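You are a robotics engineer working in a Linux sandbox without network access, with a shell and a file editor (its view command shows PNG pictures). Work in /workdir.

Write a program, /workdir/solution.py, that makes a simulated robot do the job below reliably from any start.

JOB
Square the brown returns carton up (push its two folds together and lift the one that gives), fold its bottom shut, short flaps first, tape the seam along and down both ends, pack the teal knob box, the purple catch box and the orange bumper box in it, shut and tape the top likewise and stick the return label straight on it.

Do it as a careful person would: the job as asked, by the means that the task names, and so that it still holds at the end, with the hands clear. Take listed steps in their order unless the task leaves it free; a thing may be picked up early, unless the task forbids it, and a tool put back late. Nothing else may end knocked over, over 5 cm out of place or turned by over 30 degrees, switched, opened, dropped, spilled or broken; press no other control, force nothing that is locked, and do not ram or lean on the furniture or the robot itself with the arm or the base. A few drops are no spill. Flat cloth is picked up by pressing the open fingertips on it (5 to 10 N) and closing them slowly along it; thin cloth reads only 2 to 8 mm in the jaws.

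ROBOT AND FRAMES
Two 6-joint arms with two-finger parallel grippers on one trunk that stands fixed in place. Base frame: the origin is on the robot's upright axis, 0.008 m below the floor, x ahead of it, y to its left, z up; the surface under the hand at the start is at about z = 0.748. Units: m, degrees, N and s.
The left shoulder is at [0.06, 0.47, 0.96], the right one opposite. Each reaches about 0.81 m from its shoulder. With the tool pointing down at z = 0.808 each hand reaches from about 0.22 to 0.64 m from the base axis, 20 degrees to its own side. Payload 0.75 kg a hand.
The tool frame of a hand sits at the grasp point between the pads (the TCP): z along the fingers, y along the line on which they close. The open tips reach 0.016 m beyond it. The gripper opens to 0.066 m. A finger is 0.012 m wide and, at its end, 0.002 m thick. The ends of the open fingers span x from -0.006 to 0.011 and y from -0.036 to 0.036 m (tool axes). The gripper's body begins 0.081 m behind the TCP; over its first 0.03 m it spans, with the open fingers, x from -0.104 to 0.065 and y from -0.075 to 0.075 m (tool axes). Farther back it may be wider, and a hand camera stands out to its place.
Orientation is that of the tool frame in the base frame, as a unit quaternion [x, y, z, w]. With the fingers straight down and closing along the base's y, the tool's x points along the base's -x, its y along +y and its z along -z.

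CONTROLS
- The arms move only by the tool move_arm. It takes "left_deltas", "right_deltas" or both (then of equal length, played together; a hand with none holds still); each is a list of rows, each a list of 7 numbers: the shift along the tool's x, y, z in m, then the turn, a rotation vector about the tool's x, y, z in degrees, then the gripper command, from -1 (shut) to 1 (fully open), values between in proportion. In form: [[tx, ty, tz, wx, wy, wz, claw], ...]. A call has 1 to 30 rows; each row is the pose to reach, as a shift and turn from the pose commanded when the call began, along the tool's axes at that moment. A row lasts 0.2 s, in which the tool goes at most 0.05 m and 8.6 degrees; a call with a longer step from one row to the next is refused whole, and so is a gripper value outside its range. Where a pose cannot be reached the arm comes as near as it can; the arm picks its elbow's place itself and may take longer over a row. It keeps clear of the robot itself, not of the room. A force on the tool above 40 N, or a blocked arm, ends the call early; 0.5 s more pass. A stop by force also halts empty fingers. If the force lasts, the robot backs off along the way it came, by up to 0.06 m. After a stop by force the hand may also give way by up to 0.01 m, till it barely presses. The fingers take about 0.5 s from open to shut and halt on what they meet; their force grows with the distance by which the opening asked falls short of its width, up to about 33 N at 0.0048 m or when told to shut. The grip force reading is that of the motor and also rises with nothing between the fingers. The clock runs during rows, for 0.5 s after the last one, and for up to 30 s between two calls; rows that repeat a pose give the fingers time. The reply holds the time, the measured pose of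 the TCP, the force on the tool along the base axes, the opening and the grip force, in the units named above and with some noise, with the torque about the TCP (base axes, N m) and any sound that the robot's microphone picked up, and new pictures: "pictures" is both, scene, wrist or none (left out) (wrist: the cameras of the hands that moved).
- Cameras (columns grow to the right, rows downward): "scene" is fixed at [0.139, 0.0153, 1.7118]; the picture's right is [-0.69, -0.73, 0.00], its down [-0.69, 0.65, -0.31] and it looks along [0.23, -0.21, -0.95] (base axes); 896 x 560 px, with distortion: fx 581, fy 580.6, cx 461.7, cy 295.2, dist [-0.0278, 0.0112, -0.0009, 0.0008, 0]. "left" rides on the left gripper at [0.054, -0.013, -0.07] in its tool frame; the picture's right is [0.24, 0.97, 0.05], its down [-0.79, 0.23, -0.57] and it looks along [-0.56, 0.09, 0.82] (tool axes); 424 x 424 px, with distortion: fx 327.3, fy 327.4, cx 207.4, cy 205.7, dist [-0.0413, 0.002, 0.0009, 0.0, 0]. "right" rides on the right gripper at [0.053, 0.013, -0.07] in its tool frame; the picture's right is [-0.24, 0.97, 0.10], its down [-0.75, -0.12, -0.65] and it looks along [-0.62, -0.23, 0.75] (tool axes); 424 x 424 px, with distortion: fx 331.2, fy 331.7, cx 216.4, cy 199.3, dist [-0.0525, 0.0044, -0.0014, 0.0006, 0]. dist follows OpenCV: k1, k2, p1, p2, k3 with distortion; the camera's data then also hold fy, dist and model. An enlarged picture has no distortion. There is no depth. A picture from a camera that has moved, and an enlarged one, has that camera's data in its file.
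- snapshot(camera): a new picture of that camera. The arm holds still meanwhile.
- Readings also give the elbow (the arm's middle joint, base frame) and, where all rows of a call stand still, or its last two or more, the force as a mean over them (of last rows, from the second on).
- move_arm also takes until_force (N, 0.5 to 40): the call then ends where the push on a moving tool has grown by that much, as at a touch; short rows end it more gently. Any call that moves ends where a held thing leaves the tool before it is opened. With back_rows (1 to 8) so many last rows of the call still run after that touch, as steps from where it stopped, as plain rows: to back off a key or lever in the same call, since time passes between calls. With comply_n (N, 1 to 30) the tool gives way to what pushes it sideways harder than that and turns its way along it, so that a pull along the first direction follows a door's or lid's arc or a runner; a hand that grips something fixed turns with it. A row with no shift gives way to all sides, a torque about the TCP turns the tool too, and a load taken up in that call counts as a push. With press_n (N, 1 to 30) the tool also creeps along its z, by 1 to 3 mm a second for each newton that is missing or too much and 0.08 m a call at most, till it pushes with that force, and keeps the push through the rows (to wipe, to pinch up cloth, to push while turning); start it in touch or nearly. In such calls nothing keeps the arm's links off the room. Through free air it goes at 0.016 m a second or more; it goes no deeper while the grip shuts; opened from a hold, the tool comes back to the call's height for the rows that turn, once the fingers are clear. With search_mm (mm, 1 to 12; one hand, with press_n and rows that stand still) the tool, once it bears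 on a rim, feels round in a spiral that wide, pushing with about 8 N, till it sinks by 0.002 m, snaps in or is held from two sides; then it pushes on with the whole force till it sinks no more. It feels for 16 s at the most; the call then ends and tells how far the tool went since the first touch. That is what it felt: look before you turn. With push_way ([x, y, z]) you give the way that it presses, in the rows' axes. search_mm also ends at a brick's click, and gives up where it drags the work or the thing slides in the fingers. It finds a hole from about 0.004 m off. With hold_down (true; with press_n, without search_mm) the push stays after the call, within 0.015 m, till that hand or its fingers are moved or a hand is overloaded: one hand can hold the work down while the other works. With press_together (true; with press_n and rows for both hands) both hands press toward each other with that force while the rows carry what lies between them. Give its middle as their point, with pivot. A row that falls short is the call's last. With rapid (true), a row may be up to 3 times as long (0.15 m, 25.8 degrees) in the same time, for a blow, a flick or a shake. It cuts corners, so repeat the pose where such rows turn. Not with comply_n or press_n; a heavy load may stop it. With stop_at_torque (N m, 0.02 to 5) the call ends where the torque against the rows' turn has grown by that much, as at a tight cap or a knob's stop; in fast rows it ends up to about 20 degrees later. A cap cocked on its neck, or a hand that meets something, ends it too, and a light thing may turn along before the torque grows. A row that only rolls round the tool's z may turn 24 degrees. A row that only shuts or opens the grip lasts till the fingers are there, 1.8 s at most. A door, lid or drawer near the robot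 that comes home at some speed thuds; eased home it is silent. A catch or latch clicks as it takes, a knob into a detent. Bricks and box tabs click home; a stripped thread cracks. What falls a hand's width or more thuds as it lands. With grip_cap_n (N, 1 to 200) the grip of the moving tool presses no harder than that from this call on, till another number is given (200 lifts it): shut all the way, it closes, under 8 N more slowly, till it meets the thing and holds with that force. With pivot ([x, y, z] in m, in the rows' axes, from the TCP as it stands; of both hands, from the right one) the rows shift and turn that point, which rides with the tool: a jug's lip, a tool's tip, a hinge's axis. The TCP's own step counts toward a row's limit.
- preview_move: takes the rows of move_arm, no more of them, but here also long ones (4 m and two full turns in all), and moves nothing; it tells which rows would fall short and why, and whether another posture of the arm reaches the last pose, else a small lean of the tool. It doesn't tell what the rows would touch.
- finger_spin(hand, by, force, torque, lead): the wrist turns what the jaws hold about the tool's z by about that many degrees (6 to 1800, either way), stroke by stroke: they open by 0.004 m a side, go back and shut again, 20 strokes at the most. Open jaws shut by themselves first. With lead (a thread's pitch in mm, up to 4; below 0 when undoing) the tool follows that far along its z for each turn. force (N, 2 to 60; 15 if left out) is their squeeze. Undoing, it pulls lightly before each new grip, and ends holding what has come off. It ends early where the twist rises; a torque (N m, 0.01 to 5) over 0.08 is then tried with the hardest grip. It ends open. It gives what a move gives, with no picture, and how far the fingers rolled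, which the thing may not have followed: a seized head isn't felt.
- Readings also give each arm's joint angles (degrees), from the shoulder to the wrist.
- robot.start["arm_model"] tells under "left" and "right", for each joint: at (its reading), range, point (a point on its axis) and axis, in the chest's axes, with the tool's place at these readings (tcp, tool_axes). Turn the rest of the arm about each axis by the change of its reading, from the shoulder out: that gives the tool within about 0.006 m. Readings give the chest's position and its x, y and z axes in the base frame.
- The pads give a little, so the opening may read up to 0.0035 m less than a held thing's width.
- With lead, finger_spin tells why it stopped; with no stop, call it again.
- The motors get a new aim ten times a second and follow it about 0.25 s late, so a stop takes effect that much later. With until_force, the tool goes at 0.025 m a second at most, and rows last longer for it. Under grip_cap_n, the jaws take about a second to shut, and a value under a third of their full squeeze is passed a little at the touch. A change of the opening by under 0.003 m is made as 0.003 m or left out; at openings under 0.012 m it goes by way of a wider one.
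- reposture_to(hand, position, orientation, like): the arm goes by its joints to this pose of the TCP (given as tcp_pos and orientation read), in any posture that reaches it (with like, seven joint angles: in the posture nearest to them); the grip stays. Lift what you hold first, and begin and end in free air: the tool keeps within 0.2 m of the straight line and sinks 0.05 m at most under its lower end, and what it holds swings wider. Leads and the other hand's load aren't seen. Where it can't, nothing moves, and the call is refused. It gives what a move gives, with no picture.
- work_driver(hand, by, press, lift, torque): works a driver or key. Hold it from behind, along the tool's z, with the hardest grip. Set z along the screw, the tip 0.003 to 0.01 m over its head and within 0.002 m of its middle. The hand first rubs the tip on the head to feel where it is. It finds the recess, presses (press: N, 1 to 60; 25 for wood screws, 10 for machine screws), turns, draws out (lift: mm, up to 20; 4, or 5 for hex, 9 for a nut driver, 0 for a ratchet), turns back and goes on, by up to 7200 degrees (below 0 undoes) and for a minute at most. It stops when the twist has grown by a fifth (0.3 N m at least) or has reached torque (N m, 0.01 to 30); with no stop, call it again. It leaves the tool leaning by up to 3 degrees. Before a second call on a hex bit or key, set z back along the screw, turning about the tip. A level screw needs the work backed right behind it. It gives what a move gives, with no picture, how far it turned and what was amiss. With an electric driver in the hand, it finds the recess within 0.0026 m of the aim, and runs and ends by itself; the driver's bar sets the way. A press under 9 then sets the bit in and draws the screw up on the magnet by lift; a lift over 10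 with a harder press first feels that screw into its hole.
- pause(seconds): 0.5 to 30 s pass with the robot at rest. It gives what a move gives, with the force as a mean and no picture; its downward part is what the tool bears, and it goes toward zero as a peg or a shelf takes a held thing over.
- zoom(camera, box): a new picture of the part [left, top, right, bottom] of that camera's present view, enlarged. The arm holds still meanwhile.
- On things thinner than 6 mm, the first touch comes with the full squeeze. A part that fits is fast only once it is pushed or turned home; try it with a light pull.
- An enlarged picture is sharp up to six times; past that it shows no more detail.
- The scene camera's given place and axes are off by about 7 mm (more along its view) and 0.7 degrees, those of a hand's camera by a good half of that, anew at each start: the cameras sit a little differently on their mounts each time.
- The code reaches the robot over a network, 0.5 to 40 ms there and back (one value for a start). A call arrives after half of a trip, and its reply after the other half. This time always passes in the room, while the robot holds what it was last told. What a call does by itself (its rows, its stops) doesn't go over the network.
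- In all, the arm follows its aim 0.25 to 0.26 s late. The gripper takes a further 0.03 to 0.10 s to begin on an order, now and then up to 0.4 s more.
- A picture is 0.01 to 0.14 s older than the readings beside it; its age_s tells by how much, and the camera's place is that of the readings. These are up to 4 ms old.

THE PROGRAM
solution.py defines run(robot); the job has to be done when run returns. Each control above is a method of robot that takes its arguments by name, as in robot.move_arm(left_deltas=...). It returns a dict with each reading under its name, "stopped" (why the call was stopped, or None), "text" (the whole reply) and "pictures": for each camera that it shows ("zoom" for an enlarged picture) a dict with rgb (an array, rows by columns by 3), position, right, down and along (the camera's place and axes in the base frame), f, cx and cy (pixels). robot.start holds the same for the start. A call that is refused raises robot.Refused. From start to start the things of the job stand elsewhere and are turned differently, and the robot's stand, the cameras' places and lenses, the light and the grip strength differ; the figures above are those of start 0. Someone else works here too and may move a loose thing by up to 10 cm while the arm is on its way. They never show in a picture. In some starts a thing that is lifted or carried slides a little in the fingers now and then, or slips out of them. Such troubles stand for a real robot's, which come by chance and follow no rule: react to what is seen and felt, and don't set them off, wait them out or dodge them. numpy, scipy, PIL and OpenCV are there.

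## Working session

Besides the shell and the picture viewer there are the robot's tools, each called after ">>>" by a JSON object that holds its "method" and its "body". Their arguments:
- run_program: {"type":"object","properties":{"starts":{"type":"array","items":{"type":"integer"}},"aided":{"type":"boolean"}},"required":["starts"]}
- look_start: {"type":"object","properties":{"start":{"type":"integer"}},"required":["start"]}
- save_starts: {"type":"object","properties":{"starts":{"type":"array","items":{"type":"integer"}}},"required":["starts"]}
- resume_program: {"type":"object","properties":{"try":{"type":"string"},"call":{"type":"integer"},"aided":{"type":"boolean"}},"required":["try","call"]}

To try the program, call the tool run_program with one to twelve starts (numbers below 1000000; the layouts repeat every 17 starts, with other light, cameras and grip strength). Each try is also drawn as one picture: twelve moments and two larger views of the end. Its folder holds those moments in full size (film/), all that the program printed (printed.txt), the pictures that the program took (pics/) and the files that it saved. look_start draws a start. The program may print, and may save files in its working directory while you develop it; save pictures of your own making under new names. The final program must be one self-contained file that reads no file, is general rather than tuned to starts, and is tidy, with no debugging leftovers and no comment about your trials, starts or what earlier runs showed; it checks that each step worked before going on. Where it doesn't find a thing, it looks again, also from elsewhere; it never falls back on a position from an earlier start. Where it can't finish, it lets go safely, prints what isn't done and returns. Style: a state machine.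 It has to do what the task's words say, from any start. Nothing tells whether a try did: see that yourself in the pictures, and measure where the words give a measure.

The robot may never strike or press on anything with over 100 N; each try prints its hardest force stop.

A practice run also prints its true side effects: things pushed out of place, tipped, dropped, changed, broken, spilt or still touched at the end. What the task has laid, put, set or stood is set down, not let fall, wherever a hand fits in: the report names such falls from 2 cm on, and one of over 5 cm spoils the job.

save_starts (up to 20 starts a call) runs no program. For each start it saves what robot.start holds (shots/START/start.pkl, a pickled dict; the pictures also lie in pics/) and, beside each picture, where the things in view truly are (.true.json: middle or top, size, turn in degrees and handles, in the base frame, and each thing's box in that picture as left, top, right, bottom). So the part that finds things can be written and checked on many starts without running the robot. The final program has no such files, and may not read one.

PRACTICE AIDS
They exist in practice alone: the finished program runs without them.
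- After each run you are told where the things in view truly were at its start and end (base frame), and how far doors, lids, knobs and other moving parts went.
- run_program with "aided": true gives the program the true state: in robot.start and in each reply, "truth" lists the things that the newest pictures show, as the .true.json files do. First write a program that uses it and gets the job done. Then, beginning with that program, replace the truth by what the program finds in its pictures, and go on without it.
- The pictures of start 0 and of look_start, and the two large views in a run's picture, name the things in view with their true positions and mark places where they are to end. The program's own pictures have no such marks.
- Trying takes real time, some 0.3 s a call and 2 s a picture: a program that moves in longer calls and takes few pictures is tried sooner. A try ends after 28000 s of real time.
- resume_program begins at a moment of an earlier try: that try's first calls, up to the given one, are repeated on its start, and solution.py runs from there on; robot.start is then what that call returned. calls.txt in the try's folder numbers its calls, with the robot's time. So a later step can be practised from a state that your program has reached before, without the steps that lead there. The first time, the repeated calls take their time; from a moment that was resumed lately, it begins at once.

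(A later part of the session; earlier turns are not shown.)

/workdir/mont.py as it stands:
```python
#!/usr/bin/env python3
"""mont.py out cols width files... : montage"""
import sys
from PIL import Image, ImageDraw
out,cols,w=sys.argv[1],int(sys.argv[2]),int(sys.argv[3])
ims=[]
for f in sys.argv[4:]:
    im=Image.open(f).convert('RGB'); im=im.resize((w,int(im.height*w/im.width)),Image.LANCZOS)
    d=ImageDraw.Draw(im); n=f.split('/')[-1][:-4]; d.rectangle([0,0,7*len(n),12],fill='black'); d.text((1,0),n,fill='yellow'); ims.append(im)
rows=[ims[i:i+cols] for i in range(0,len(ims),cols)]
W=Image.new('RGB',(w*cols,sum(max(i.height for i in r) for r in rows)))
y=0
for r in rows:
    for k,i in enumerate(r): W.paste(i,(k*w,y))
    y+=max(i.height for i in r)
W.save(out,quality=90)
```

>>> {"method": "resume_program", "body": {"try": "103_start707", "call": 91}}

```text
start 707: the program ran to its end; ended at 217 s after 3 calls; force stops 0; side effects: w carton left is still touched; picture: runs/105_start707/film.png
truly, at the start (base frame, m): brown returns carton middle [0.531, -0.137, 0.748], turned -105.0 degrees; teal knob box middle [0.402, 0.041, 0.764], turned 4.0 degrees; brown returns carton inside top [0.488, -0.126, 0.825], turned -105.0 degrees; purple catch box middle [0.544, 0.079, 0.763], turned -51.0 degrees; orange bumper box middle [0.406, 0.161, 0.761], turned -22.0 degrees; return label middle [0.656, 0.113, 0.822], turned -89.0 degrees; brown returns carton back bottom flap middle [0.406, -0.259, 0.758], turned to 0.0 degrees (shut 90.0, open 0.0); door panel middle [0.396, 0.278, 0.762], turned -9.0 degrees; brown returns carton front bottom flap middle [0.445, -0.114, 0.748], turned to 0.0 degrees (shut 90.0, open 0.0); brown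 returns carton back wall middle [0.492, -0.282, 0.758], turned to 178.0 degrees (shut 90.0, open 0.0); brown returns carton left bottom flap middle [0.458, -0.081, 0.755], turned to 0.0 degrees (shut 90.0, open 0.0); brown returns carton left wall middle [0.54, -0.103, 0.755], turned to 2.0 degrees (shut 90.0, open 0.0); brown returns carton back top flap middle [0.577, -0.305, 0.758], turned to 0.0 degrees (shut 90.0, open 0.0); door panel middle [0.546, 0.284, 0.762], turned 4.0 degrees; brown returns carton front top flap middle [0.617, -0.16, 0.748], turned to 0.0 degrees (shut 90.0, open 0.0); brown returns carton left top flap middle [0.622, -0.125, 0.755], turned to 0.0 degrees (shut 90.0, open 0.0)
truly, at the end (base frame, m): brown returns carton middle [0.437, -0.078, 0.77], turned -97.0 degrees; teal knob box middle [0.384, 0.084, 0.764], turned 61.0 degrees; brown returns carton inside top [0.408, -0.074, 0.854], turned -97.0 degrees; purple catch box middle [0.544, 0.08, 0.763], turned -51.0 degrees; orange bumper box middle [0.406, 0.161, 0.761], turned -22.0 degrees; return label middle [0.656, 0.113, 0.822], turned -89.0 degrees; brown returns carton left wall middle [0.443, -0.043, 0.776], turned to 2.1 degrees (shut 90.0, open 0.0); brown returns carton left bottom flap middle [0.36, -0.032, 0.794], turned to -1.6 degrees (shut 90.0, open 0.0); brown returns carton left top flap middle [0.525, -0.054, 0.761], turned to -2.1 degrees (shut 90.0, open 0.0); brown returns carton back wall middle [0.42, -0.227, 0.779], turned to 177.9 degrees (shut 90.0, open 0.0); brown returns carton back bottom flap middle [0.333, -0.216, 0.797], turned to -0.3 degrees (shut 90.0, open 0.0); brown returns carton front bottom flap middle [0.351, -0.067, 0.789], turned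 to 2.0 degrees (shut 90.0, open 0.0); brown returns carton front top flap middle [0.523, -0.089, 0.754], turned to 2.6 degrees (shut 90.0, open 0.0); brown returns carton back top flap middle [0.506, -0.238, 0.763], turned to -1.6 degrees (shut 90.0, open 0.0); label feeder middle [0.682, 0.114, 0.784], turned -89.0 degrees; door panel middle [0.396, 0.278, 0.762], turned -9.0 degrees
truly, parts that move: brown returns carton back bottom flap turns from 90 (shut) to 0 (open) degrees: 0 at the start, -0.3 to 0 on the way, -0.3 at the end; brown returns carton front bottom flap turns from 90 (shut) to 0 (open) degrees: 0 at the start, 0 to 4.6 on the way, 2 at the end; brown returns carton back wall turns from 90 (shut) to 0 (open) degrees: 178 at the start, 104.8 to 178 on the way, 177.9 at the end; brown returns carton left bottom flap turns from 90 (shut) to 0 (open) degrees: 0 at the start, -4.1 to 0 on the way, -1.6 at the end; brown returns carton left wall turns from 90 (shut) to 0 (open) degrees: 2 at the start, 2 to 75.2 on the way, 2.1 at the end; brown returns carton back top flap turns from 90 (shut) to 0 (open) degrees: 0 at the start, -3.8 to 0.1 on the way, -1.6 at the end; brown returns carton front top flap turns from 90 (shut) to 0 (open) degrees: 0 at the start, 0 to 8.1 on the way, 2.6 at the end; brown returns carton left top flap turns from 90 (shut) to 0 (open) degrees: 0 at the start, -7.5 to 0.1 on the way, -2.1 at the end
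{'left_tcp_pos': [0.4526, 0.0286, 0.7907], 'left_force': [-1.4, -1.1, 4.4], 'right_tcp_pos': [0.4037, -0.216, 0.9089], 'right_force': [-7.7, -5.2, -1.9]}
```

>>> {"method": "resume_program", "body": {"try": "103_start707", "call": 112}}

```text
start 707: the program ran to its end; ended at 276 s after 3 calls; force stops 0; side effects: the hand isn't clear of w catch box; picture: runs/106_start707/film.png
truly, at the start (base frame, m): brown returns carton middle [0.531, -0.137, 0.748], turned -105.0 degrees; teal knob box middle [0.402, 0.041, 0.764], turned 4.0 degrees; brown returns carton inside top [0.488, -0.126, 0.825], turned -105.0 degrees; purple catch box middle [0.544, 0.079, 0.763], turned -51.0 degrees; orange bumper box middle [0.406, 0.161, 0.761], turned -22.0 degrees; return label middle [0.656, 0.113, 0.822], turned -89.0 degrees; brown returns carton back bottom flap middle [0.406, -0.259, 0.758], turned to 0.0 degrees (shut 90.0, open 0.0); door panel middle [0.396, 0.278, 0.762], turned -9.0 degrees; brown returns carton front bottom flap middle [0.445, -0.114, 0.748], turned to 0.0 degrees (shut 90.0, open 0.0); brown returns carton back wall middle [0.492, -0.282, 0.758], turned to 178.0 degrees (shut 90.0, open 0.0); brown returns carton left bottom flap middle [0.458, -0.081, 0.755], turned to 0.0 degrees (shut 90.0, open 0.0); brown returns carton left wall middle [0.54, -0.103, 0.755], turned to 2.0 degrees (shut 90.0, open 0.0); brown returns carton back top flap middle [0.577, -0.305, 0.758], turned to 0.0 degrees (shut 90.0, open 0.0); door panel middle [0.546, 0.284, 0.762], turned 4.0 degrees; brown returns carton front top flap middle [0.617, -0.16, 0.748], turned to 0.0 degrees (shut 90.0, open 0.0); brown returns carton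 left top flap middle [0.622, -0.125, 0.755], turned to 0.0 degrees (shut 90.0, open 0.0)
truly, at the end (base frame, m): brown returns carton middle [0.441, -0.076, 0.766], turned -99.0 degrees; teal knob box middle [0.384, 0.085, 0.764], turned 61.0 degrees; brown returns carton inside top [0.395, -0.081, 0.842], turned -99.0 degrees; purple catch box middle [0.544, 0.08, 0.763], turned -51.0 degrees; orange bumper box middle [0.406, 0.161, 0.761], turned -22.0 degrees; return label middle [0.656, 0.113, 0.822], turned -89.0 degrees; brown returns carton right wall middle [0.413, -0.258, 0.748], turned to 9.4 degrees (shut 90.0, open 0.0); brown returns carton left wall middle [0.446, -0.043, 0.788], turned to 9.4 degrees (shut 90.0, open 0.0); brown returns carton back wall middle [0.418, -0.225, 0.77], turned to 170.6 degrees (shut 90.0, open 0.0); brown returns carton back bottom flap middle [0.33, -0.211, 0.77], turned to -0.1 degrees (shut 90.0, open 0.0); brown returns carton left bottom flap middle [0.362, -0.03, 0.789], turned to -1.1 degrees (shut 90.0, open 0.0); brown returns carton left top flap middle [0.53, -0.056, 0.789], turned to -1.2 degrees (shut 90.0, open 0.0); brown returns carton back top flap middle [0.506, -0.238, 0.771], turned to -1.1 degrees (shut 90.0, open 0.0); brown returns carton front bottom flap middle [0.353, -0.062, 0.767], turned to 1.2 degrees (shut 90.0, open 0.0); brown returns carton front top flap middle [0.529, -0.09, 0.767], turned to 1.0 degrees (shut 90.0, open 0.0); label feeder middle [0.682, 0.114, 0.784], turned -89.0 degrees
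truly, parts that move: brown returns carton back bottom flap turns from 90 (shut) to 0 (open) degrees: 0 at the start, -0.3 to 0 on the way, -0.1 at the end; brown returns carton front bottom flap turns from 90 (shut) to 0 (open) degrees: 0 at the start, 0 to 2 on the way, 1.2 at the end; brown returns carton back wall turns from 90 (shut) to 0 (open) degrees: 178 at the start, 170.4 to 178 on the way, 170.6 at the end; brown returns carton left bottom flap turns from 90 (shut) to 0 (open) degrees: 0 at the start, -1.6 to 0 on the way, -1.1 at the end; brown returns carton left wall turns from 90 (shut) to 0 (open) degrees: 2 at the start, 2 to 9.6 on the way, 9.4 at the end; brown returns carton back top flap turns from 90 (shut) to 0 (open) degrees: 0 at the start, -1.6 to 0 on the way, -1.1 at the end; brown returns carton front top flap turns from 90 (shut) to 0 (open) degrees: 0 at the start, 0 to 2.6 on the way, 1 at the end; brown returns carton left top flap turns from 90 (shut) to 0 (open) degrees: 0 at the start, -2.1 to 0 on the way, -1.2 at the end
{'left_tcp_pos': [0.4588, 0.0435, 0.7605], 'left_force': [-6.5, 13.8, 14.1], 'right_tcp_pos': [0.3786, -0.3041, 0.8012], 'right_force': [-6.4, -2.0, 1.8]}
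```

>>> {"method": "resume_program", "body": {"try": "103_start707", "call": 131}}

```text
start 707: the program ran to its end; ended at 312 s after 3 calls; force stops 0; side effects: the hand isn't clear of w catch box; picture: runs/107_start707/film.png
truly, at the start (base frame, m): brown returns carton middle [0.531, -0.137, 0.748], turned -105.0 degrees; teal knob box middle [0.402, 0.041, 0.764], turned 4.0 degrees; brown returns carton inside top [0.488, -0.126, 0.825], turned -105.0 degrees; purple catch box middle [0.544, 0.079, 0.763], turned -51.0 degrees; orange bumper box middle [0.406, 0.161, 0.761], turned -22.0 degrees; return label middle [0.656, 0.113, 0.822], turned -89.0 degrees; brown returns carton back bottom flap middle [0.406, -0.259, 0.758], turned to 0.0 degrees (shut 90.0, open 0.0); door panel middle [0.396, 0.278, 0.762], turned -9.0 degrees; brown returns carton front bottom flap middle [0.445, -0.114, 0.748], turned to 0.0 degrees (shut 90.0, open 0.0); brown returns carton back wall middle [0.492, -0.282, 0.758], turned to 178.0 degrees (shut 90.0, open 0.0); brown returns carton left bottom flap middle [0.458, -0.081, 0.755], turned to 0.0 degrees (shut 90.0, open 0.0); brown returns carton left wall middle [0.54, -0.103, 0.755], turned to 2.0 degrees (shut 90.0, open 0.0); brown returns carton back top flap middle [0.577, -0.305, 0.758], turned to 0.0 degrees (shut 90.0, open 0.0); door panel middle [0.546, 0.284, 0.762], turned 4.0 degrees; brown returns carton front top flap middle [0.617, -0.16, 0.748], turned to 0.0 degrees (shut 90.0, open 0.0); brown returns carton left top flap middle [0.622, -0.125, 0.755], turned to 0.0 degrees (shut 90.0, open 0.0)
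truly, at the end (base frame, m): brown returns carton middle [0.441, -0.076, 0.766], turned -99.0 degrees; teal knob box middle [0.384, 0.085, 0.764], turned 61.0 degrees; brown returns carton inside top [0.395, -0.082, 0.842], turned -99.0 degrees; purple catch box middle [0.544, 0.08, 0.763], turned -51.0 degrees; orange bumper box middle [0.406, 0.161, 0.761], turned -22.0 degrees; return label middle [0.656, 0.113, 0.822], turned -89.0 degrees; brown returns carton left wall middle [0.446, -0.044, 0.788], turned to 9.4 degrees (shut 90.0, open 0.0); brown returns carton right wall middle [0.413, -0.258, 0.748], turned to 9.4 degrees (shut 90.0, open 0.0); brown returns carton left top flap middle [0.53, -0.057, 0.789], turned to -1.2 degrees (shut 90.0, open 0.0); brown returns carton back wall middle [0.418, -0.225, 0.77], turned to 170.6 degrees (shut 90.0, open 0.0); brown returns carton left bottom flap middle [0.362, -0.03, 0.789], turned to -1.1 degrees (shut 90.0, open 0.0); brown returns carton right bottom flap middle [0.329, -0.245, 0.749], turned to 0.4 degrees (shut 90.0, open 0.0); brown returns carton right top flap middle [0.497, -0.271, 0.749], turned to 1.0 degrees (shut 90.0, open 0.0); brown returns carton front top flap middle [0.529, -0.09, 0.767], turned to 1.0 degrees (shut 90.0, open 0.0); brown returns carton back bottom flap middle [0.33, -0.211, 0.77], turned to -0.1 degrees (shut 90.0, open 0.0); brown returns carton front bottom flap middle [0.353, -0.063, 0.767], turned to 1.2 degrees (shut 90.0, open 0.0)
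truly, parts that move: brown returns carton back bottom flap turns from 90 (shut) to 0 (open) degrees: 0 at the start, -0.1 to 0 on the way, -0.1 at the end; brown returns carton front bottom flap turns from 90 (shut) to 0 (open) degrees: 0 at the start, 0 to 1.2 on the way, 1.2 at the end; brown returns carton back wall turns from 90 (shut) to 0 (open) degrees: 178 at the start, 170.6 to 178 on the way, 170.6 at the end; brown returns carton left bottom flap turns from 90 (shut) to 0 (open) degrees: 0 at the start, -1.1 to 0 on the way, -1.1 at the end; brown returns carton left wall turns from 90 (shut) to 0 (open) degrees: 2 at the start, 2 to 9.4 on the way, 9.4 at the end; brown returns carton back top flap turns from 90 (shut) to 0 (open) degrees: 0 at the start, -1.1 to 0 on the way, -1.1 at the end; brown returns carton front top flap turns from 90 (shut) to 0 (open) degrees: 0 at the start, 0 to 1 on the way, 1 at the end; brown returns carton left top flap turns from 90 (shut) to 0 (open) degrees: 0 at the start, -1.2 to 0 on the way, -1.2 at the end
{'left_tcp_pos': [0.4613, 0.0409, 0.7604], 'left_force': [-12.2, 12.1, 13.5], 'right_tcp_pos': [0.39, -0.3418, 0.7969], 'right_force': [-6.5, -1.1, 1.2]}
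```

>>> {"method": "resume_program", "body": {"try": "103_start707", "call": 86}}

```text
start 707: the program ran to its end; ended at 209 s after 3 calls; force stops 0; side effects: w carton left is still touched; picture: runs/108_start707/film.png
truly, at the start (base frame, m): brown returns carton middle [0.531, -0.137, 0.748], turned -105.0 degrees; teal knob box middle [0.402, 0.041, 0.764], turned 4.0 degrees; brown returns carton inside top [0.488, -0.126, 0.825], turned -105.0 degrees; purple catch box middle [0.544, 0.079, 0.763], turned -51.0 degrees; orange bumper box middle [0.406, 0.161, 0.761], turned -22.0 degrees; return label middle [0.656, 0.113, 0.822], turned -89.0 degrees; brown returns carton back bottom flap middle [0.406, -0.259, 0.758], turned to 0.0 degrees (shut 90.0, open 0.0); door panel middle [0.396, 0.278, 0.762], turned -9.0 degrees; brown returns carton front bottom flap middle [0.445, -0.114, 0.748], turned to 0.0 degrees (shut 90.0, open 0.0); brown returns carton back wall middle [0.492, -0.282, 0.758], turned to 178.0 degrees (shut 90.0, open 0.0); brown returns carton left bottom flap middle [0.458, -0.081, 0.755], turned to 0.0 degrees (shut 90.0, open 0.0); brown returns carton left wall middle [0.54, -0.103, 0.755], turned to 2.0 degrees (shut 90.0, open 0.0); brown returns carton back top flap middle [0.577, -0.305, 0.758], turned to 0.0 degrees (shut 90.0, open 0.0); door panel middle [0.546, 0.284, 0.762], turned 4.0 degrees; brown returns carton front top flap middle [0.617, -0.16, 0.748], turned to 0.0 degrees (shut 90.0, open 0.0); brown returns carton left top flap middle [0.622, -0.125, 0.755], turned to 0.0 degrees (shut 90.0, open 0.0)
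truly, at the end (base frame, m): brown returns carton middle [0.443, -0.071, 0.77], turned -99.0 degrees; teal knob box middle [0.393, 0.084, 0.771], turned 64.0 degrees; brown returns carton inside top [0.418, -0.065, 0.855], turned -99.0 degrees; purple catch box middle [0.544, 0.08, 0.763], turned -51.0 degrees; orange bumper box middle [0.406, 0.161, 0.761], turned -22.0 degrees; return label middle [0.656, 0.113, 0.822], turned -89.0 degrees; brown returns carton left wall middle [0.45, -0.036, 0.775], turned to 2.1 degrees (shut 90.0, open 0.0); brown returns carton right wall middle [0.415, -0.254, 0.776], turned to 2.0 degrees (shut 90.0, open 0.0); brown returns carton left bottom flap middle [0.369, -0.023, 0.798], turned to -4.1 degrees (shut 90.0, open 0.0); brown returns carton right bottom flap middle [0.333, -0.24, 0.796], turned to -0.0 degrees (shut 90.0, open 0.0); brown returns carton left top flap middle [0.532, -0.049, 0.76], turned to -7.5 degrees (shut 90.0, open 0.0); brown returns carton back wall middle [0.422, -0.219, 0.782], turned to 178.0 degrees (shut 90.0, open 0.0); brown returns carton back bottom flap middle [0.336, -0.205, 0.803], turned to -0.3 degrees (shut 90.0, open 0.0); brown returns carton front bottom flap middle [0.359, -0.057, 0.794], turned to 4.6 degrees (shut 90.0, open 0.0); brown returns carton front top flap middle [0.529, -0.085, 0.754], turned to 8.1 degrees (shut 90.0, open 0.0); brown returns carton back top flap middle [0.507, -0.233, 0.763], turned to -3.8 degrees (shut 90.0, open 0.0)
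truly, parts that move: brown returns carton back bottom flap turns from 90 (shut) to 0 (open) degrees: 0 at the start, -0.3 to 0 on the way, -0.3 at the end; brown returns carton front bottom flap turns from 90 (shut) to 0 (open) degrees: 0 at the start, 0 to 4.6 on the way, 4.6 at the end; brown returns carton back wall turns from 90 (shut) to 0 (open) degrees: 178 at the start, 104.8 to 178 on the way, 178 at the end; brown returns carton left bottom flap turns from 90 (shut) to 0 (open) degrees: 0 at the start, -4.1 to 0 on the way, -4.1 at the end; brown returns carton left wall turns from 90 (shut) to 0 (open) degrees: 2 at the start, 2 to 75.2 on the way, 2.1 at the end; brown returns carton back top flap turns from 90 (shut) to 0 (open) degrees: 0 at the start, -3.8 to 0.1 on the way, -3.8 at the end; brown returns carton front top flap turns from 90 (shut) to 0 (open) degrees: 0 at the start, 0 to 8.1 on the way, 8.1 at the end; brown returns carton left top flap turns from 90 (shut) to 0 (open) degrees: 0 at the start, -7.5 to 0.1 on the way, -7.5 at the end
{'left_tcp_pos': [0.4609, 0.0348, 0.7885], 'left_force': [-9.8, 9.5, 26.9], 'right_tcp_pos': [0.3885, -0.3217, 0.8388], 'right_force': [-6.7, -2.5, 1.5]}
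```

```bash
cd /workdir && ls runs/108_start707/pics runs/105_start707/pics | head -40; python3 mont.py v/a.jpg 3 500 $(ls runs/108_start707/pics/*.png | tail -3) $(ls runs/105_start707/pics/*.png | tail -3) $(ls runs/107_start707/pics/*.png | tail -3)
```

```text
runs/105_start707/pics:
113_left.json
113_left.png
114_right.json
114_right.png
115_zoom.json
115_zoom.png

runs/108_start707/pics:
107_left.json
107_left.png
108_right.json
108_right.png
109_zoom.json
109_zoom.png
```

View /workdir/v/a.jpg

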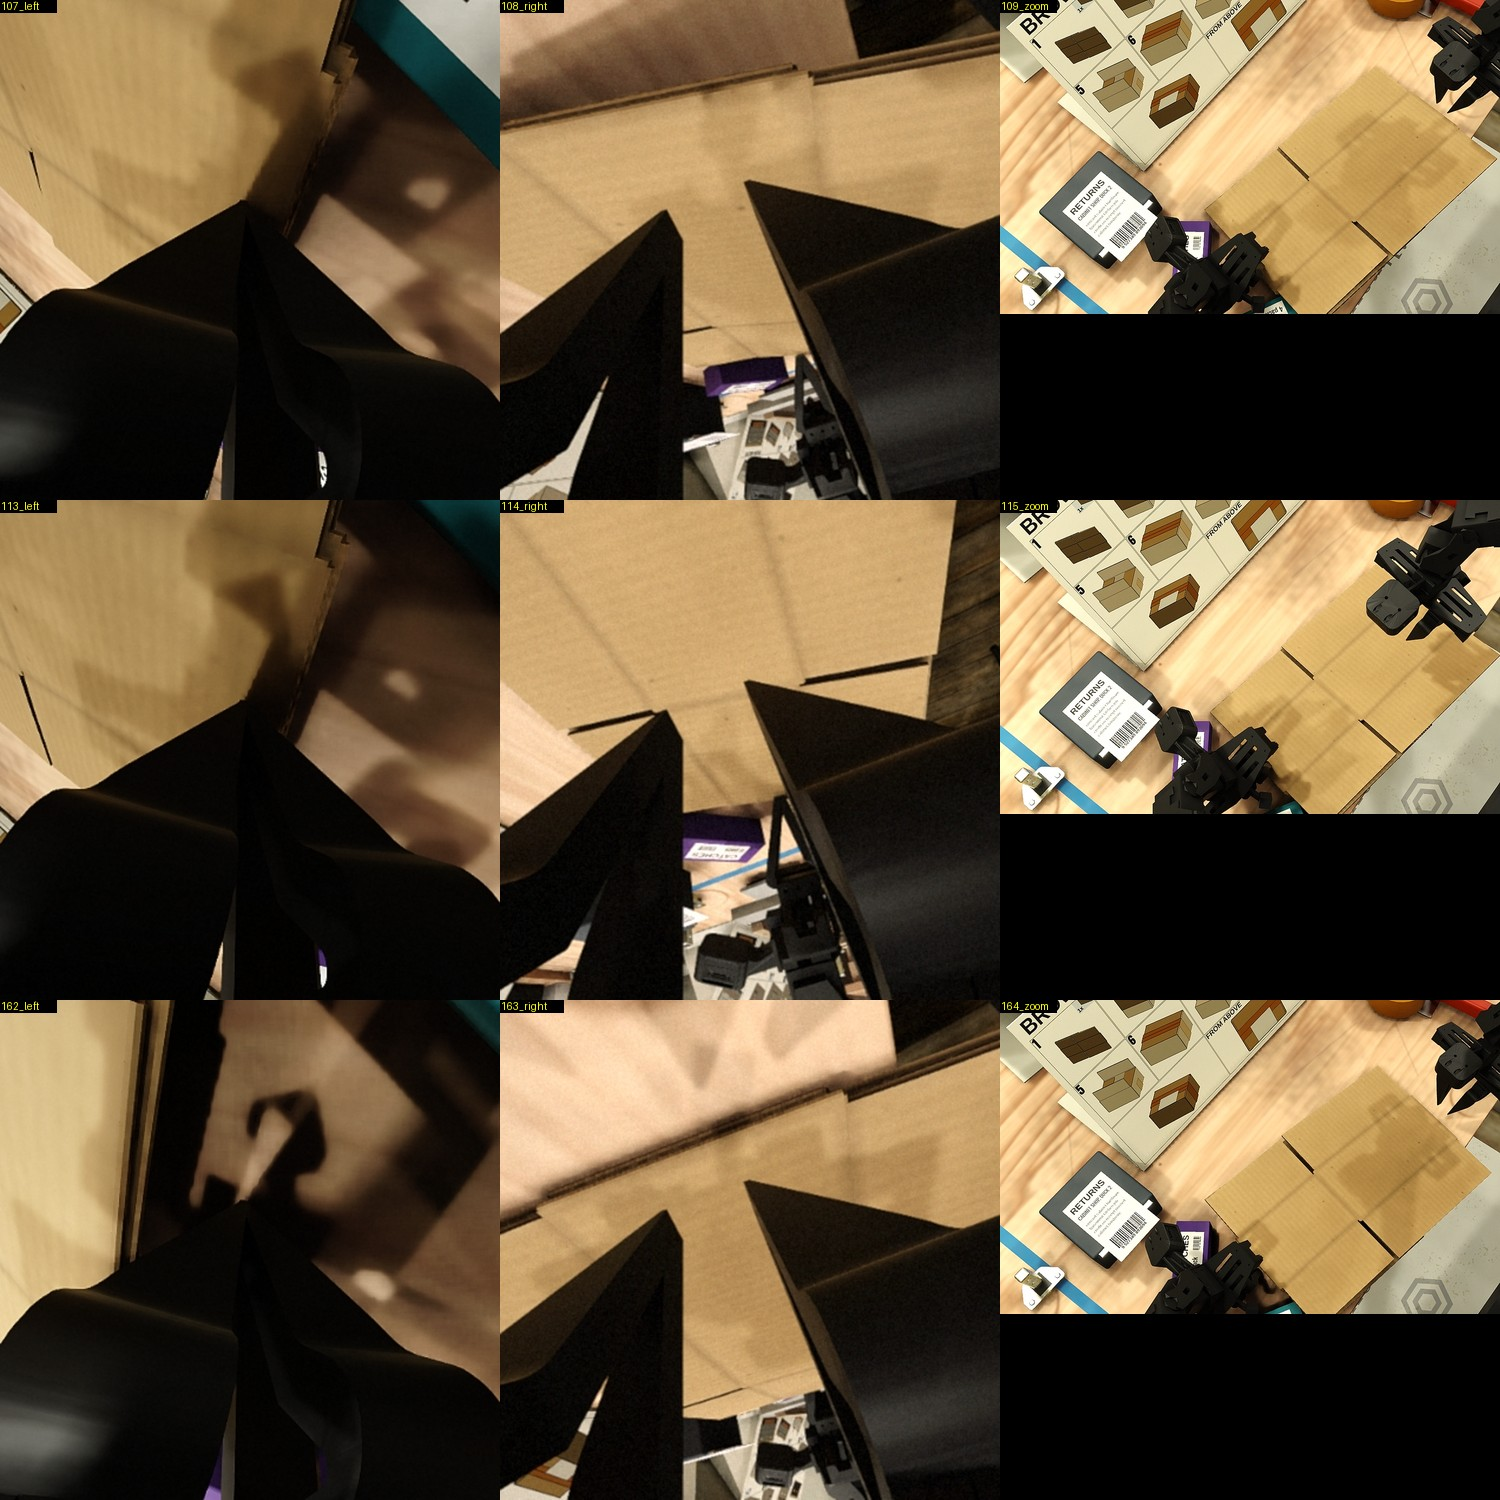

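```bash
cd /workdir && sed -n 109,116p src/p7_carton.py; sed -n 1,367p src/p6_bench.py
```

```text
def drag_path(down, by):
    """Fingertips come down on a thing as `down` has them, slide it by so much and rise again."""
    by = by - 0.005 * X  # a hand that presses down gives outward
    pulling = down._replace(force=down.force - 0.375 * down.force[2] * unit(by))
    return [moved(down, 0.1 * Z), moved(down, 0.005 * Z), down, pulling, pulling._replace(place=down.place + by),
            moved(down, by), moved(down, by + 0.06 * Z)]


# ---------------------------------------------------------------- the opened carton

CARTON, TABLE = "carton", "table"
LYING, BOTTOM_UP, UPRIGHT = 90, 0, 180  # its postures, by its roll about its length
FAR_END, LEFT_SIDE, NEAR_END, RIGHT_SIDE = SIDES = range(4)  # a quarter turn apart
SHORT_FLAPS, LONG_FLAPS = [FAR_END, NEAR_END], [RIGHT_SIDE, LEFT_SIDE]
END_FACE = HALF_LENGTH + BOARD
TAPE_HALF = vec(END_FACE, 0.024, 0.0003)
LEAST_SUPPORT = 0.18  # with which the carton counts as seen


class Carton:
    """The opened carton: x, y, yaw, table height, corner angle and its four upper flaps' angles.

    While it lies on a long wall, x and y are those of that wall's middle.
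    """

    def __init__(self, posture, params, taped=False):
        self.posture, self.params, self.taped = posture, params, taped
        self.yaw, self.corner, self.flaps = params[2], params[4], params[5:]
        self.along, self.across = heading(self.yaw), heading(self.yaw + 90)
        self.centre, self.axes = pose_of(params)
        if posture == LYING:
            self.axes = self.axes @ turn(0, 90)
            self.centre += BOARD * Z + HALF_WIDTH * self.axes @ heading(self.corner)
        else:
            self.centre += (HALF_HEIGHT + BOARD / 2 + FLAP * (posture == BOTTOM_UP)) * Z

    def with_params(self, params):
        return Carton(self.posture, params, self.taped)

    def with_flaps(self, sides, angle):
        return self.with_params(np.r_[self.params[:5], np.where(np.isin(SIDES, sides), angle, self.flaps)])

    def part_way(self, other, share):
        """The carton as it is, on a share of the way to another's place."""
        return self.with_params(np.r_[(self.params + share * (other.params - self.params))[:3], self.params[3:]])

    def toward(self, other, share, height):
        """The centre, at a height, and the yaw on a share of the way to another's place."""
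        x, y, yaw = self.part_way(other, share).params[:3]
        return vec(x, y, height), yaw

    def top(self, along=0.0, across=0.0, up=0.0):
        """A point, from the middle of the upper face as it is when shut."""
        return self.centre + self.axes @ vec(along, across, up + HALF_HEIGHT + BOARD / 2)

    def footprint(self, spare=0.02, above_centre=0.2):
        """The space that it takes up when standing, with some to spare."""
        return Slab(self.centre, self.axes, vec(END_FACE + spare, HALF_WIDTH + spare, above_centre))

    def hinge(self, side):
        """The middle of an upper flap's crease, and axes whose x points out of the carton."""
        if side in LONG_FLAPS:
            middle, axes, height = HALF_WIDTH * heading(self.corner + 90 * side - 90), turn(2, 90 * side), HALF_HEIGHT
        else:
            middle, axes = HALF_LENGTH * heading(90 * side), turn(2, self.corner + 90 * side - 90)
            height = HALF_HEIGHT - BOARD
        return self.centre + self.axes @ (middle + axes @ vec(BOARD / 2, 0, height)), self.axes @ axes

    def outline(self):
        parts = [sheet_outline(Slab(self.top(up=0.002), self.axes, TAPE_HALF), (9, 2))] * self.taped
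        for side in SIDES:
            hinge, axes = self.hinge(side)
            short = side in SHORT_FLAPS
            length, height, count = (HALF_WIDTH, HALF_HEIGHT - BOARD, 9) if short else (HALF_LENGTH, HALF_HEIGHT, 11)
            flap, bent = vec(BOARD / 2, length - BOARD * short, FLAP / 2), axes @ turn(1, -self.flaps[side])
            wall = Slab(hinge - height * axes[:, 2], axes, vec(BOARD / 2, length, height))
            parts += [slab_outline(wall, (0, count * (self.posture == UPRIGHT), 6)),
                      slab_outline(Slab(hinge + FLAP / 2 * bent[:, 2], bent, flap), (0, count, 7))]
            if self.posture != UPRIGHT:
                parts.append(slab_outline(Slab(hinge - (2 * height + FLAP / 2) * axes[:, 2], axes, flap),
                                          (0, count, 4)))
        return assemble(parts)

    @property
    def slabs(self):
        return self.outline.slabs

    @property
    def looseness(self):
        """What a mishap may have changed in its shape."""
        if self.taped:
            return {}
        if self.posture == LYING:
            return {"corners": range(15, 125, 5)}
        return {"flaps": np.flatnonzero(self.flaps < FOLDED)}

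    def sighted(self, views, others, flaps=(), corners=()):
        """The carton as the views show it, and how well they do (0: not at all).

        The flaps named may be at any angle, and its corner angle any of those given.
        """
        fitter = Fitter(lambda params: self.with_params(params).outline, views, others)
        leeway = vec(0.01, 0.01, 4, 0, 3, *[3 * (self.posture != LYING and not self.taped)] * 4)

        def swept(params, index, values):
            return fitter.search([np.r_[params[:index], value, params[index + 1:]] for value in values], blur=0.002)[0]

        def settled(params):
            for side in flaps:
                params = swept(params, 5 + side, range(-12, 115, 3))
            return fitter.refine(params, leeway)

        starts = [np.r_[self.params[:4], corner, self.flaps] for corner in corners or [self.corner]]
        fit = settled(fitter.locate(starts, leeway, 0.024, (-3, 0, 3)) if corners
                      else fitter.refine(self.params, leeway))
        for radius, turns, step in ((0.01, (-3, 0, 3), 0.003), (0.03, (-8, -4, 0, 4, 8), 0.005),
                                    (0.14, range(-36, 37, 4), 0.008)):
            squared = [np.r_[fit[:4], 90, fit[5:]]] * bool(abs(fit[4] - 90) > 5)
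            afresh = starts[::2] * bool(corners and fitter.support(fit) < LEAST_SUPPORT)
            other = fitter.locate([fit, *squared, *afresh], leeway, radius, turns, step, 2)
            if fitter.support(other) > fitter.support(fit) + fitter.doubt(other):
                fit = settled(other)
        LOG("carton", fit, fitter.support(fit))
        return self.with_params(fit), fitter.support(fit) * (fitter.support(fit) > LEAST_SUPPORT)


# ---------------------------------------------------------------- the bench

SURVEY_JOINTS = {
    LEFT: [(-60, 15, 107, 77, 42, 29), (-53, 12, 93, 13, 60, -63), (-40, 9, 110, -44, 31, -23),
           (-14, -10, 139, -84, 29, -105), (-31, 29, 60, -59, 60, -119), (-17, 28, 62, -53, 76, -13),
           (-10, 2, 114, -37, 82, -2)],
    RIGHT: [(22, -23, 142, -52, 29, -72), (51, 25, 97, -82, 75, -54), (41, 18, 89, -9, 61, 67),
            (14, 14, 78, 45, 61, 120), (35, 24, 72, 16, 67, 33), (5, 20, 81, 59, 87, -2),
            (10, -30, 150, 78, 39, -5)]}


def block(low, high):
    return Slab((vec(*low) + high) / 2, np.eye(3), (vec(*high) - low) / 2)


def easiest(choices, *ratings):
    """The first choice that is easy by all ratings, else the first that is about the easiest; and its worst rating."""
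    best, best_ease = None, -np.inf
    for choice in choices:
        ease, to_beat = np.inf, best_ease + 0.04
        for rate in ratings:
            if ease > to_beat:
                ease = min(ease, rate(choice))
        if ease > to_beat:
            best, best_ease = choice, ease
        if best_ease >= 0.6:
            break
    return best, best_ease


def alike(params, other, leeway=1):
    """Whether two places of a thing are much the same."""
    return np.linalg.norm((params - other)[:3] / (0.02, 0.02, 10)) < leeway


def bearing(hand, point):
    """The azimuth of a point from a hand's shoulder."""
    return azimuth_of(point - SHOULDER[hand])


class Bench:
    """What is known of the table and the things on it, and the looking that keeps it true."""

    def __init__(self, mover):
        self.mover, self.eyes = mover, Eyes(mover)
        self.things = things_of_the_job()
        self.table = self.edge = self.own_area = None
        self.views = []  # of the latest look
        self.rivals = []  # how else the carton may have ended up, should the present step go wrong
        mover.obstacles["unknown"] = [block((0.1, -1, 0), (1.3, 1, 0.86)), block((0.6, -1, 0), (1.3, 1, 1))]

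    def others(self, *names):
        return [slab for other in self.things if other not in names for slab in self.mover.obstacles.get(other, [])]

    def room(self, slabs, names):
        """The least gap between some slabs and the things named."""
        points = np.vstack([self.things[name].outline.points for name in names])
        return min(distance_to(slab, points).min() for slab in slabs)

    def box_ease(self, slabs):
        """Rates a space as easy if no box is in it, else as fairly so, since boxes can be moved."""
        return 0.61 - 0.08 * sum(self.room(slabs, [name]) < 0.002 for name in BOXES)

    def note(self, name, thing=None):
        """Records where a thing now is."""
        self.things[name] = thing or self.things[name]
        self.mover.obstacles[name] = self.things[name].slabs
        if name == CARTON:
            self.mover.obstacles.pop(FLAT, None)

    def survey(self, attempt):
        """Looks at the table from all round, calibrates the arms and cameras and finds the things.

        Each further attempt adds views from other places to those of the last one.
        """
        views = self.views = self.views[-17:]
        aside = 8 * sin(80 * attempt) * vec(1, 0, 0, 0, 0, 1)
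        for pair in zip(*SURVEY_JOINTS.values()):
            self.mover.travel(hold=2, **{h: [Waypoint(*forward(h, aside + q), OPEN)] for h, q in zip(HANDS, pair)})
            views += [self.eyes.wrist(hand) for hand in HANDS]
        self.park()
        views += [self.eyes.scene(vec(0.47, y, 0.75), 0.29) for y in (0.22, -0.1, -0.42)]
        self.table = table_height(self.eyes.calibrate(views))
        DUMP("survey", views)
        for name, thing in self.things.items():
            thing.params = None
            if not thing.find(views, self.table, self.others(name)):
                raise Setback(f"the {name} was not found")
            self.note(name)
        foot, facing = self.things[GUIDE].pose
        self.edge = min(table_edge(views, self.table, self.others(GUN)), foot[0] - 0.33,
                        *(self.things[name].outline.points[:, 0].min() for name in BOXES))
        corners = np.vstack([thing.outline.points[:, :2] for thing in self.things.values()])
        self.own_area = cv2.convexHull(np.vstack([corners, corners * (0, 1) + (self.edge, 0)]).astype(np.float32))
        border = max(self.things[name].params[1] for name in BOXES) + 0.06
        self.mover.obstacles[TABLE] = [block((0.15, -1, 0), (1.3, 1, self.table))]
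        self.mover.obstacles["unknown"] = [
            placed(Slab(LEAFLET.centre - 0.05 * LEAFLET.axes[:, 2], LEAFLET.axes, vec(0.15, 0.25, 0.05)), foot, facing),
            block((0.15, border, 0), (1.3, 1, self.table + 0.03)),
            block(self.things[LABEL].pose[0] + (-0.03, 0.08, 0), (1.3, 1, self.table + 0.08)),
            block(foot + (-0.05, 0.55, 0), (1.3, 1, self.table + 0.27)),
            block((foot[0] + 0.2, -1, 0), (1.3, 1, self.table + 0.3))]

    def park(self, hands=HANDS):
        """Folds arms back to where they hide least of the table from the scene camera."""
        spots = level_grid((0.28, -0.6), (0.76, 0.36), 0.75, 0.05)
        goals = {}
        for hand in hands:
            arm = self.mover.arms[hand]
            choices = [vec(waist * MIRROR[hand][0], -35, 125, 0, 80, 0) for waist in range(0, -121, -20)]
            q = min(choices, key=lambda q: behind_balls(self.eyes.overview.place, spots, *arm.balls(q)).sum())
            if rows_apart(q, arm.q) > 2:
                goals[hand] = [Waypoint(*forward(hand, q), arm.claw, bend=1)]
        self.mover.travel(**goals)

    def watch(self, target, hands=HANDS, aside=0, facing=Z):
        """Draws hands back to where their cameras show a place on a face and they hardly hide it."""
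        around = target + level_grid((-0.12, -0.12), (0.13, 0.13), 0, 0.04)
        goals = {}
        for hand in hands:
            arm = self.mover.arms[hand]

            def cost(waypoint):
                slant = max(0.55 - unit(waypoint.place + waypoint.axes @ CAMERA_PLACE - target) @ facing, 0)
                q = inverse(hand, waypoint.place, waypoint.axes)
                hidden = behind_balls(self.eyes.overview.place, around, *arm.balls(q)).mean()
                rows = abs((q - arm.q) / JOINT_STEP).max()
                return 2 * hidden + 3 * slant + rows / 60 - self.mover.ease(hand, [waypoint])

            choices = []
            for swing, pitch, distance in itertools.product((-35, -15, 5, 25), (36, 48, 60), (0.3, 0.4, 0.5)):
                azimuth = bearing(hand, target) - MIRROR[hand][0] * (swing + aside)
                axes = aim(azimuth, pitch + 34)
                choices.append(Waypoint(target - distance * aim(azimuth, pitch)[:, 2] - axes @ CAMERA_PLACE,
                                        axes, OPEN))
            if self.mover.ease(hand, best := [min(choices, key=cost)]) > 0:
                goals[hand] = best
        self.mover.travel(hold=2, **goals)

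    def middle(self, name):
        thing = self.things[name]
        return thing.top() if name == CARTON else np.mean([slab.centre for slab in thing.slabs], axis=0)

    def glance(self, name, hands, **loose):
        """Whether a thing is found in what the scene camera and some hands' cameras now show."""
        thing = self.things[name]
        views = [self.eyes.scene(self.middle(name), 0.3 if name in (FLAT, CARTON, GUN) else 0.2)]
        self.views = views = views + [self.eyes.wrist(hand) for hand in hands]
        DUMP(name.split()[0], views, thing=thing.params, posture=getattr(thing, "posture", None), taped=getattr(thing, "taped", None), others=self.others(name), loose=loose)
        if name == CARTON:
            thing, support = thing.sighted(views, self.others(name), **loose)
        else:
            support = thing.find(views, self.table, self.others(name))
        if support:
            self.note(name, thing)
        return support > 0

    def look(self, name, hands=HANDS, step_back=False, **loose):
        """Sees where a thing now is; from other places too, where the present views fail or surprise."""
        known, expected = self.things[name], self.things[name].params
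        for attempt in range(step_back, 4):
            if attempt > step_back:
                hands = self.mover.empty(HANDS)
            if attempt:
                self.watch(self.middle(name), hands, (0, 0, -20, 20)[attempt])
            if self.glance(name, hands, **loose) and (attempt or alike(self.things[name].params, expected)):
                return self.things[name]
            known.params = expected
            self.note(name, known)
        raise Setback(f"the {name} was not found")

    def approach(self, name, plan, watching=()):
        """Brings the hands to the start of a plan, made anew as long as the thing is seen to have moved.

        `plan` gives a list of waypoints for each hand; the last such plan is returned.
        A hand that has no part in it is parked, unless it is watching.
        """
        paths = plan()
        for _ in range(4):
            self.park(self.mover.empty(set(HANDS) - {*paths, *watching}))
            self.mover.travel(hold=2, **paths)
            expected, last_paths = self.things[name].params, paths
            found = self.look(name, self.mover.empty([*paths, *watching])).params
            paths = plan()
            if all(self.mover.arms[hand].ready_for(path) for hand, path in paths.items()):
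                return paths
            if alike(found, expected, 0.15):
                return last_paths
        raise Setback(f"the {name} does not stay in one place")

    def find_carton(self):
        """Looks which of its possible postures the carton has after a mishap."""
        guesses = [self.things[CARTON], *self.rivals] if CARTON in self.things else self.rivals
        if not guesses:
            return
        hands, middle = self.mover.empty(HANDS), guesses[-1].centre
        self.watch(middle, hands)
        views = [self.eyes.scene(middle, 0.35), *map(self.eyes.wrist, hands)]
        others = self.others(CARTON, FLAT)
        carton, support = max((guess.sighted(views, others, **guess.looseness) for guess in guesses),
                              key=lambda fit: fit[1])
        flat = self.things[FLAT]
        if guesses[0].posture == LYING and not guesses[0].taped and flat.find(views, self.table, others) > support:
            self.things.pop(CARTON, None)
            self.mover.obstacles.pop(CARTON, None)
            self.note(FLAT)
        else:
            require(support, "the carton was not found")
            self.note(CARTON, carton)
        self.rivals = []

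    def lift(self, hand, cargo, height):
        """Makes sure that a hand has got hold of a thing, and lifts it."""
        self.mover.arms[hand].cargo = cargo
        self.mover.check_hold(hand)
        del self.mover.obstacles[cargo.name]
        start = self.mover.arms[hand].waypoint
        rises = ([moved(start, 0.015 * Z), moved(start, 0.035 * Z + by), moved(start, height * Z + by)]
                 for by in [NOUGHT] + [0.025 * heading(way) for way in range(0, 360, 45) if cargo.name in BOXES])
        self.mover.go(0.08, **{hand: easiest(rises, lambda path: self.mover.ease(hand, path[2:]))[0]})
        self.mover.check_hold(hand)

    def free_hands(self):
        """Sets the carton down, notes what has been dropped, and takes the hands up out of the work."""
        mover = self.mover
        carrying = [hand for hand in HANDS if mover.arms[hand].cargo.name == CARTON and mover.holding(hand)]
        if carrying:
            mover.let_down(carrying)
        for hand, arm in mover.arms.items():
            mover.anchor(hand)
            name = arm.cargo.name
            if name and not mover.holding(hand):
                if name != CARTON:
                    (place, axes), thing = arm.pose, self.things[name]
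                    thing.params = np.r_[(place + axes @ arm.cargo.centre)[:2], thing.params[2:]]
                arm.cargo = EMPTY
                self.note(name)
            if arm.cargo is EMPTY:
                mover.shift(**{hand: 0.008 * Z})
                mover.grip(hand, OPEN if mover.opening(hand) > 0.001 else SHUT, grip_cap_n=200)
        for hand, arm in mover.arms.items():
            backs = [moved(arm.waypoint, 0.005 * Z - by * arm.pose[1][:, 2] * (arm.cargo is EMPTY))
                     for by in (0.05, 0.02)]
            rises = [[back, moved(back, up * Z)] for back in backs for up in (0.01, 0.03, 0.07, 0.12, 0.17)]
            if mover.clearance(hand, arm.q) < SAFE_GAP:
                mover.go(0.08, **{hand: easiest(rises, lambda path: mover.ease(hand, path[1:]))[0]})
```

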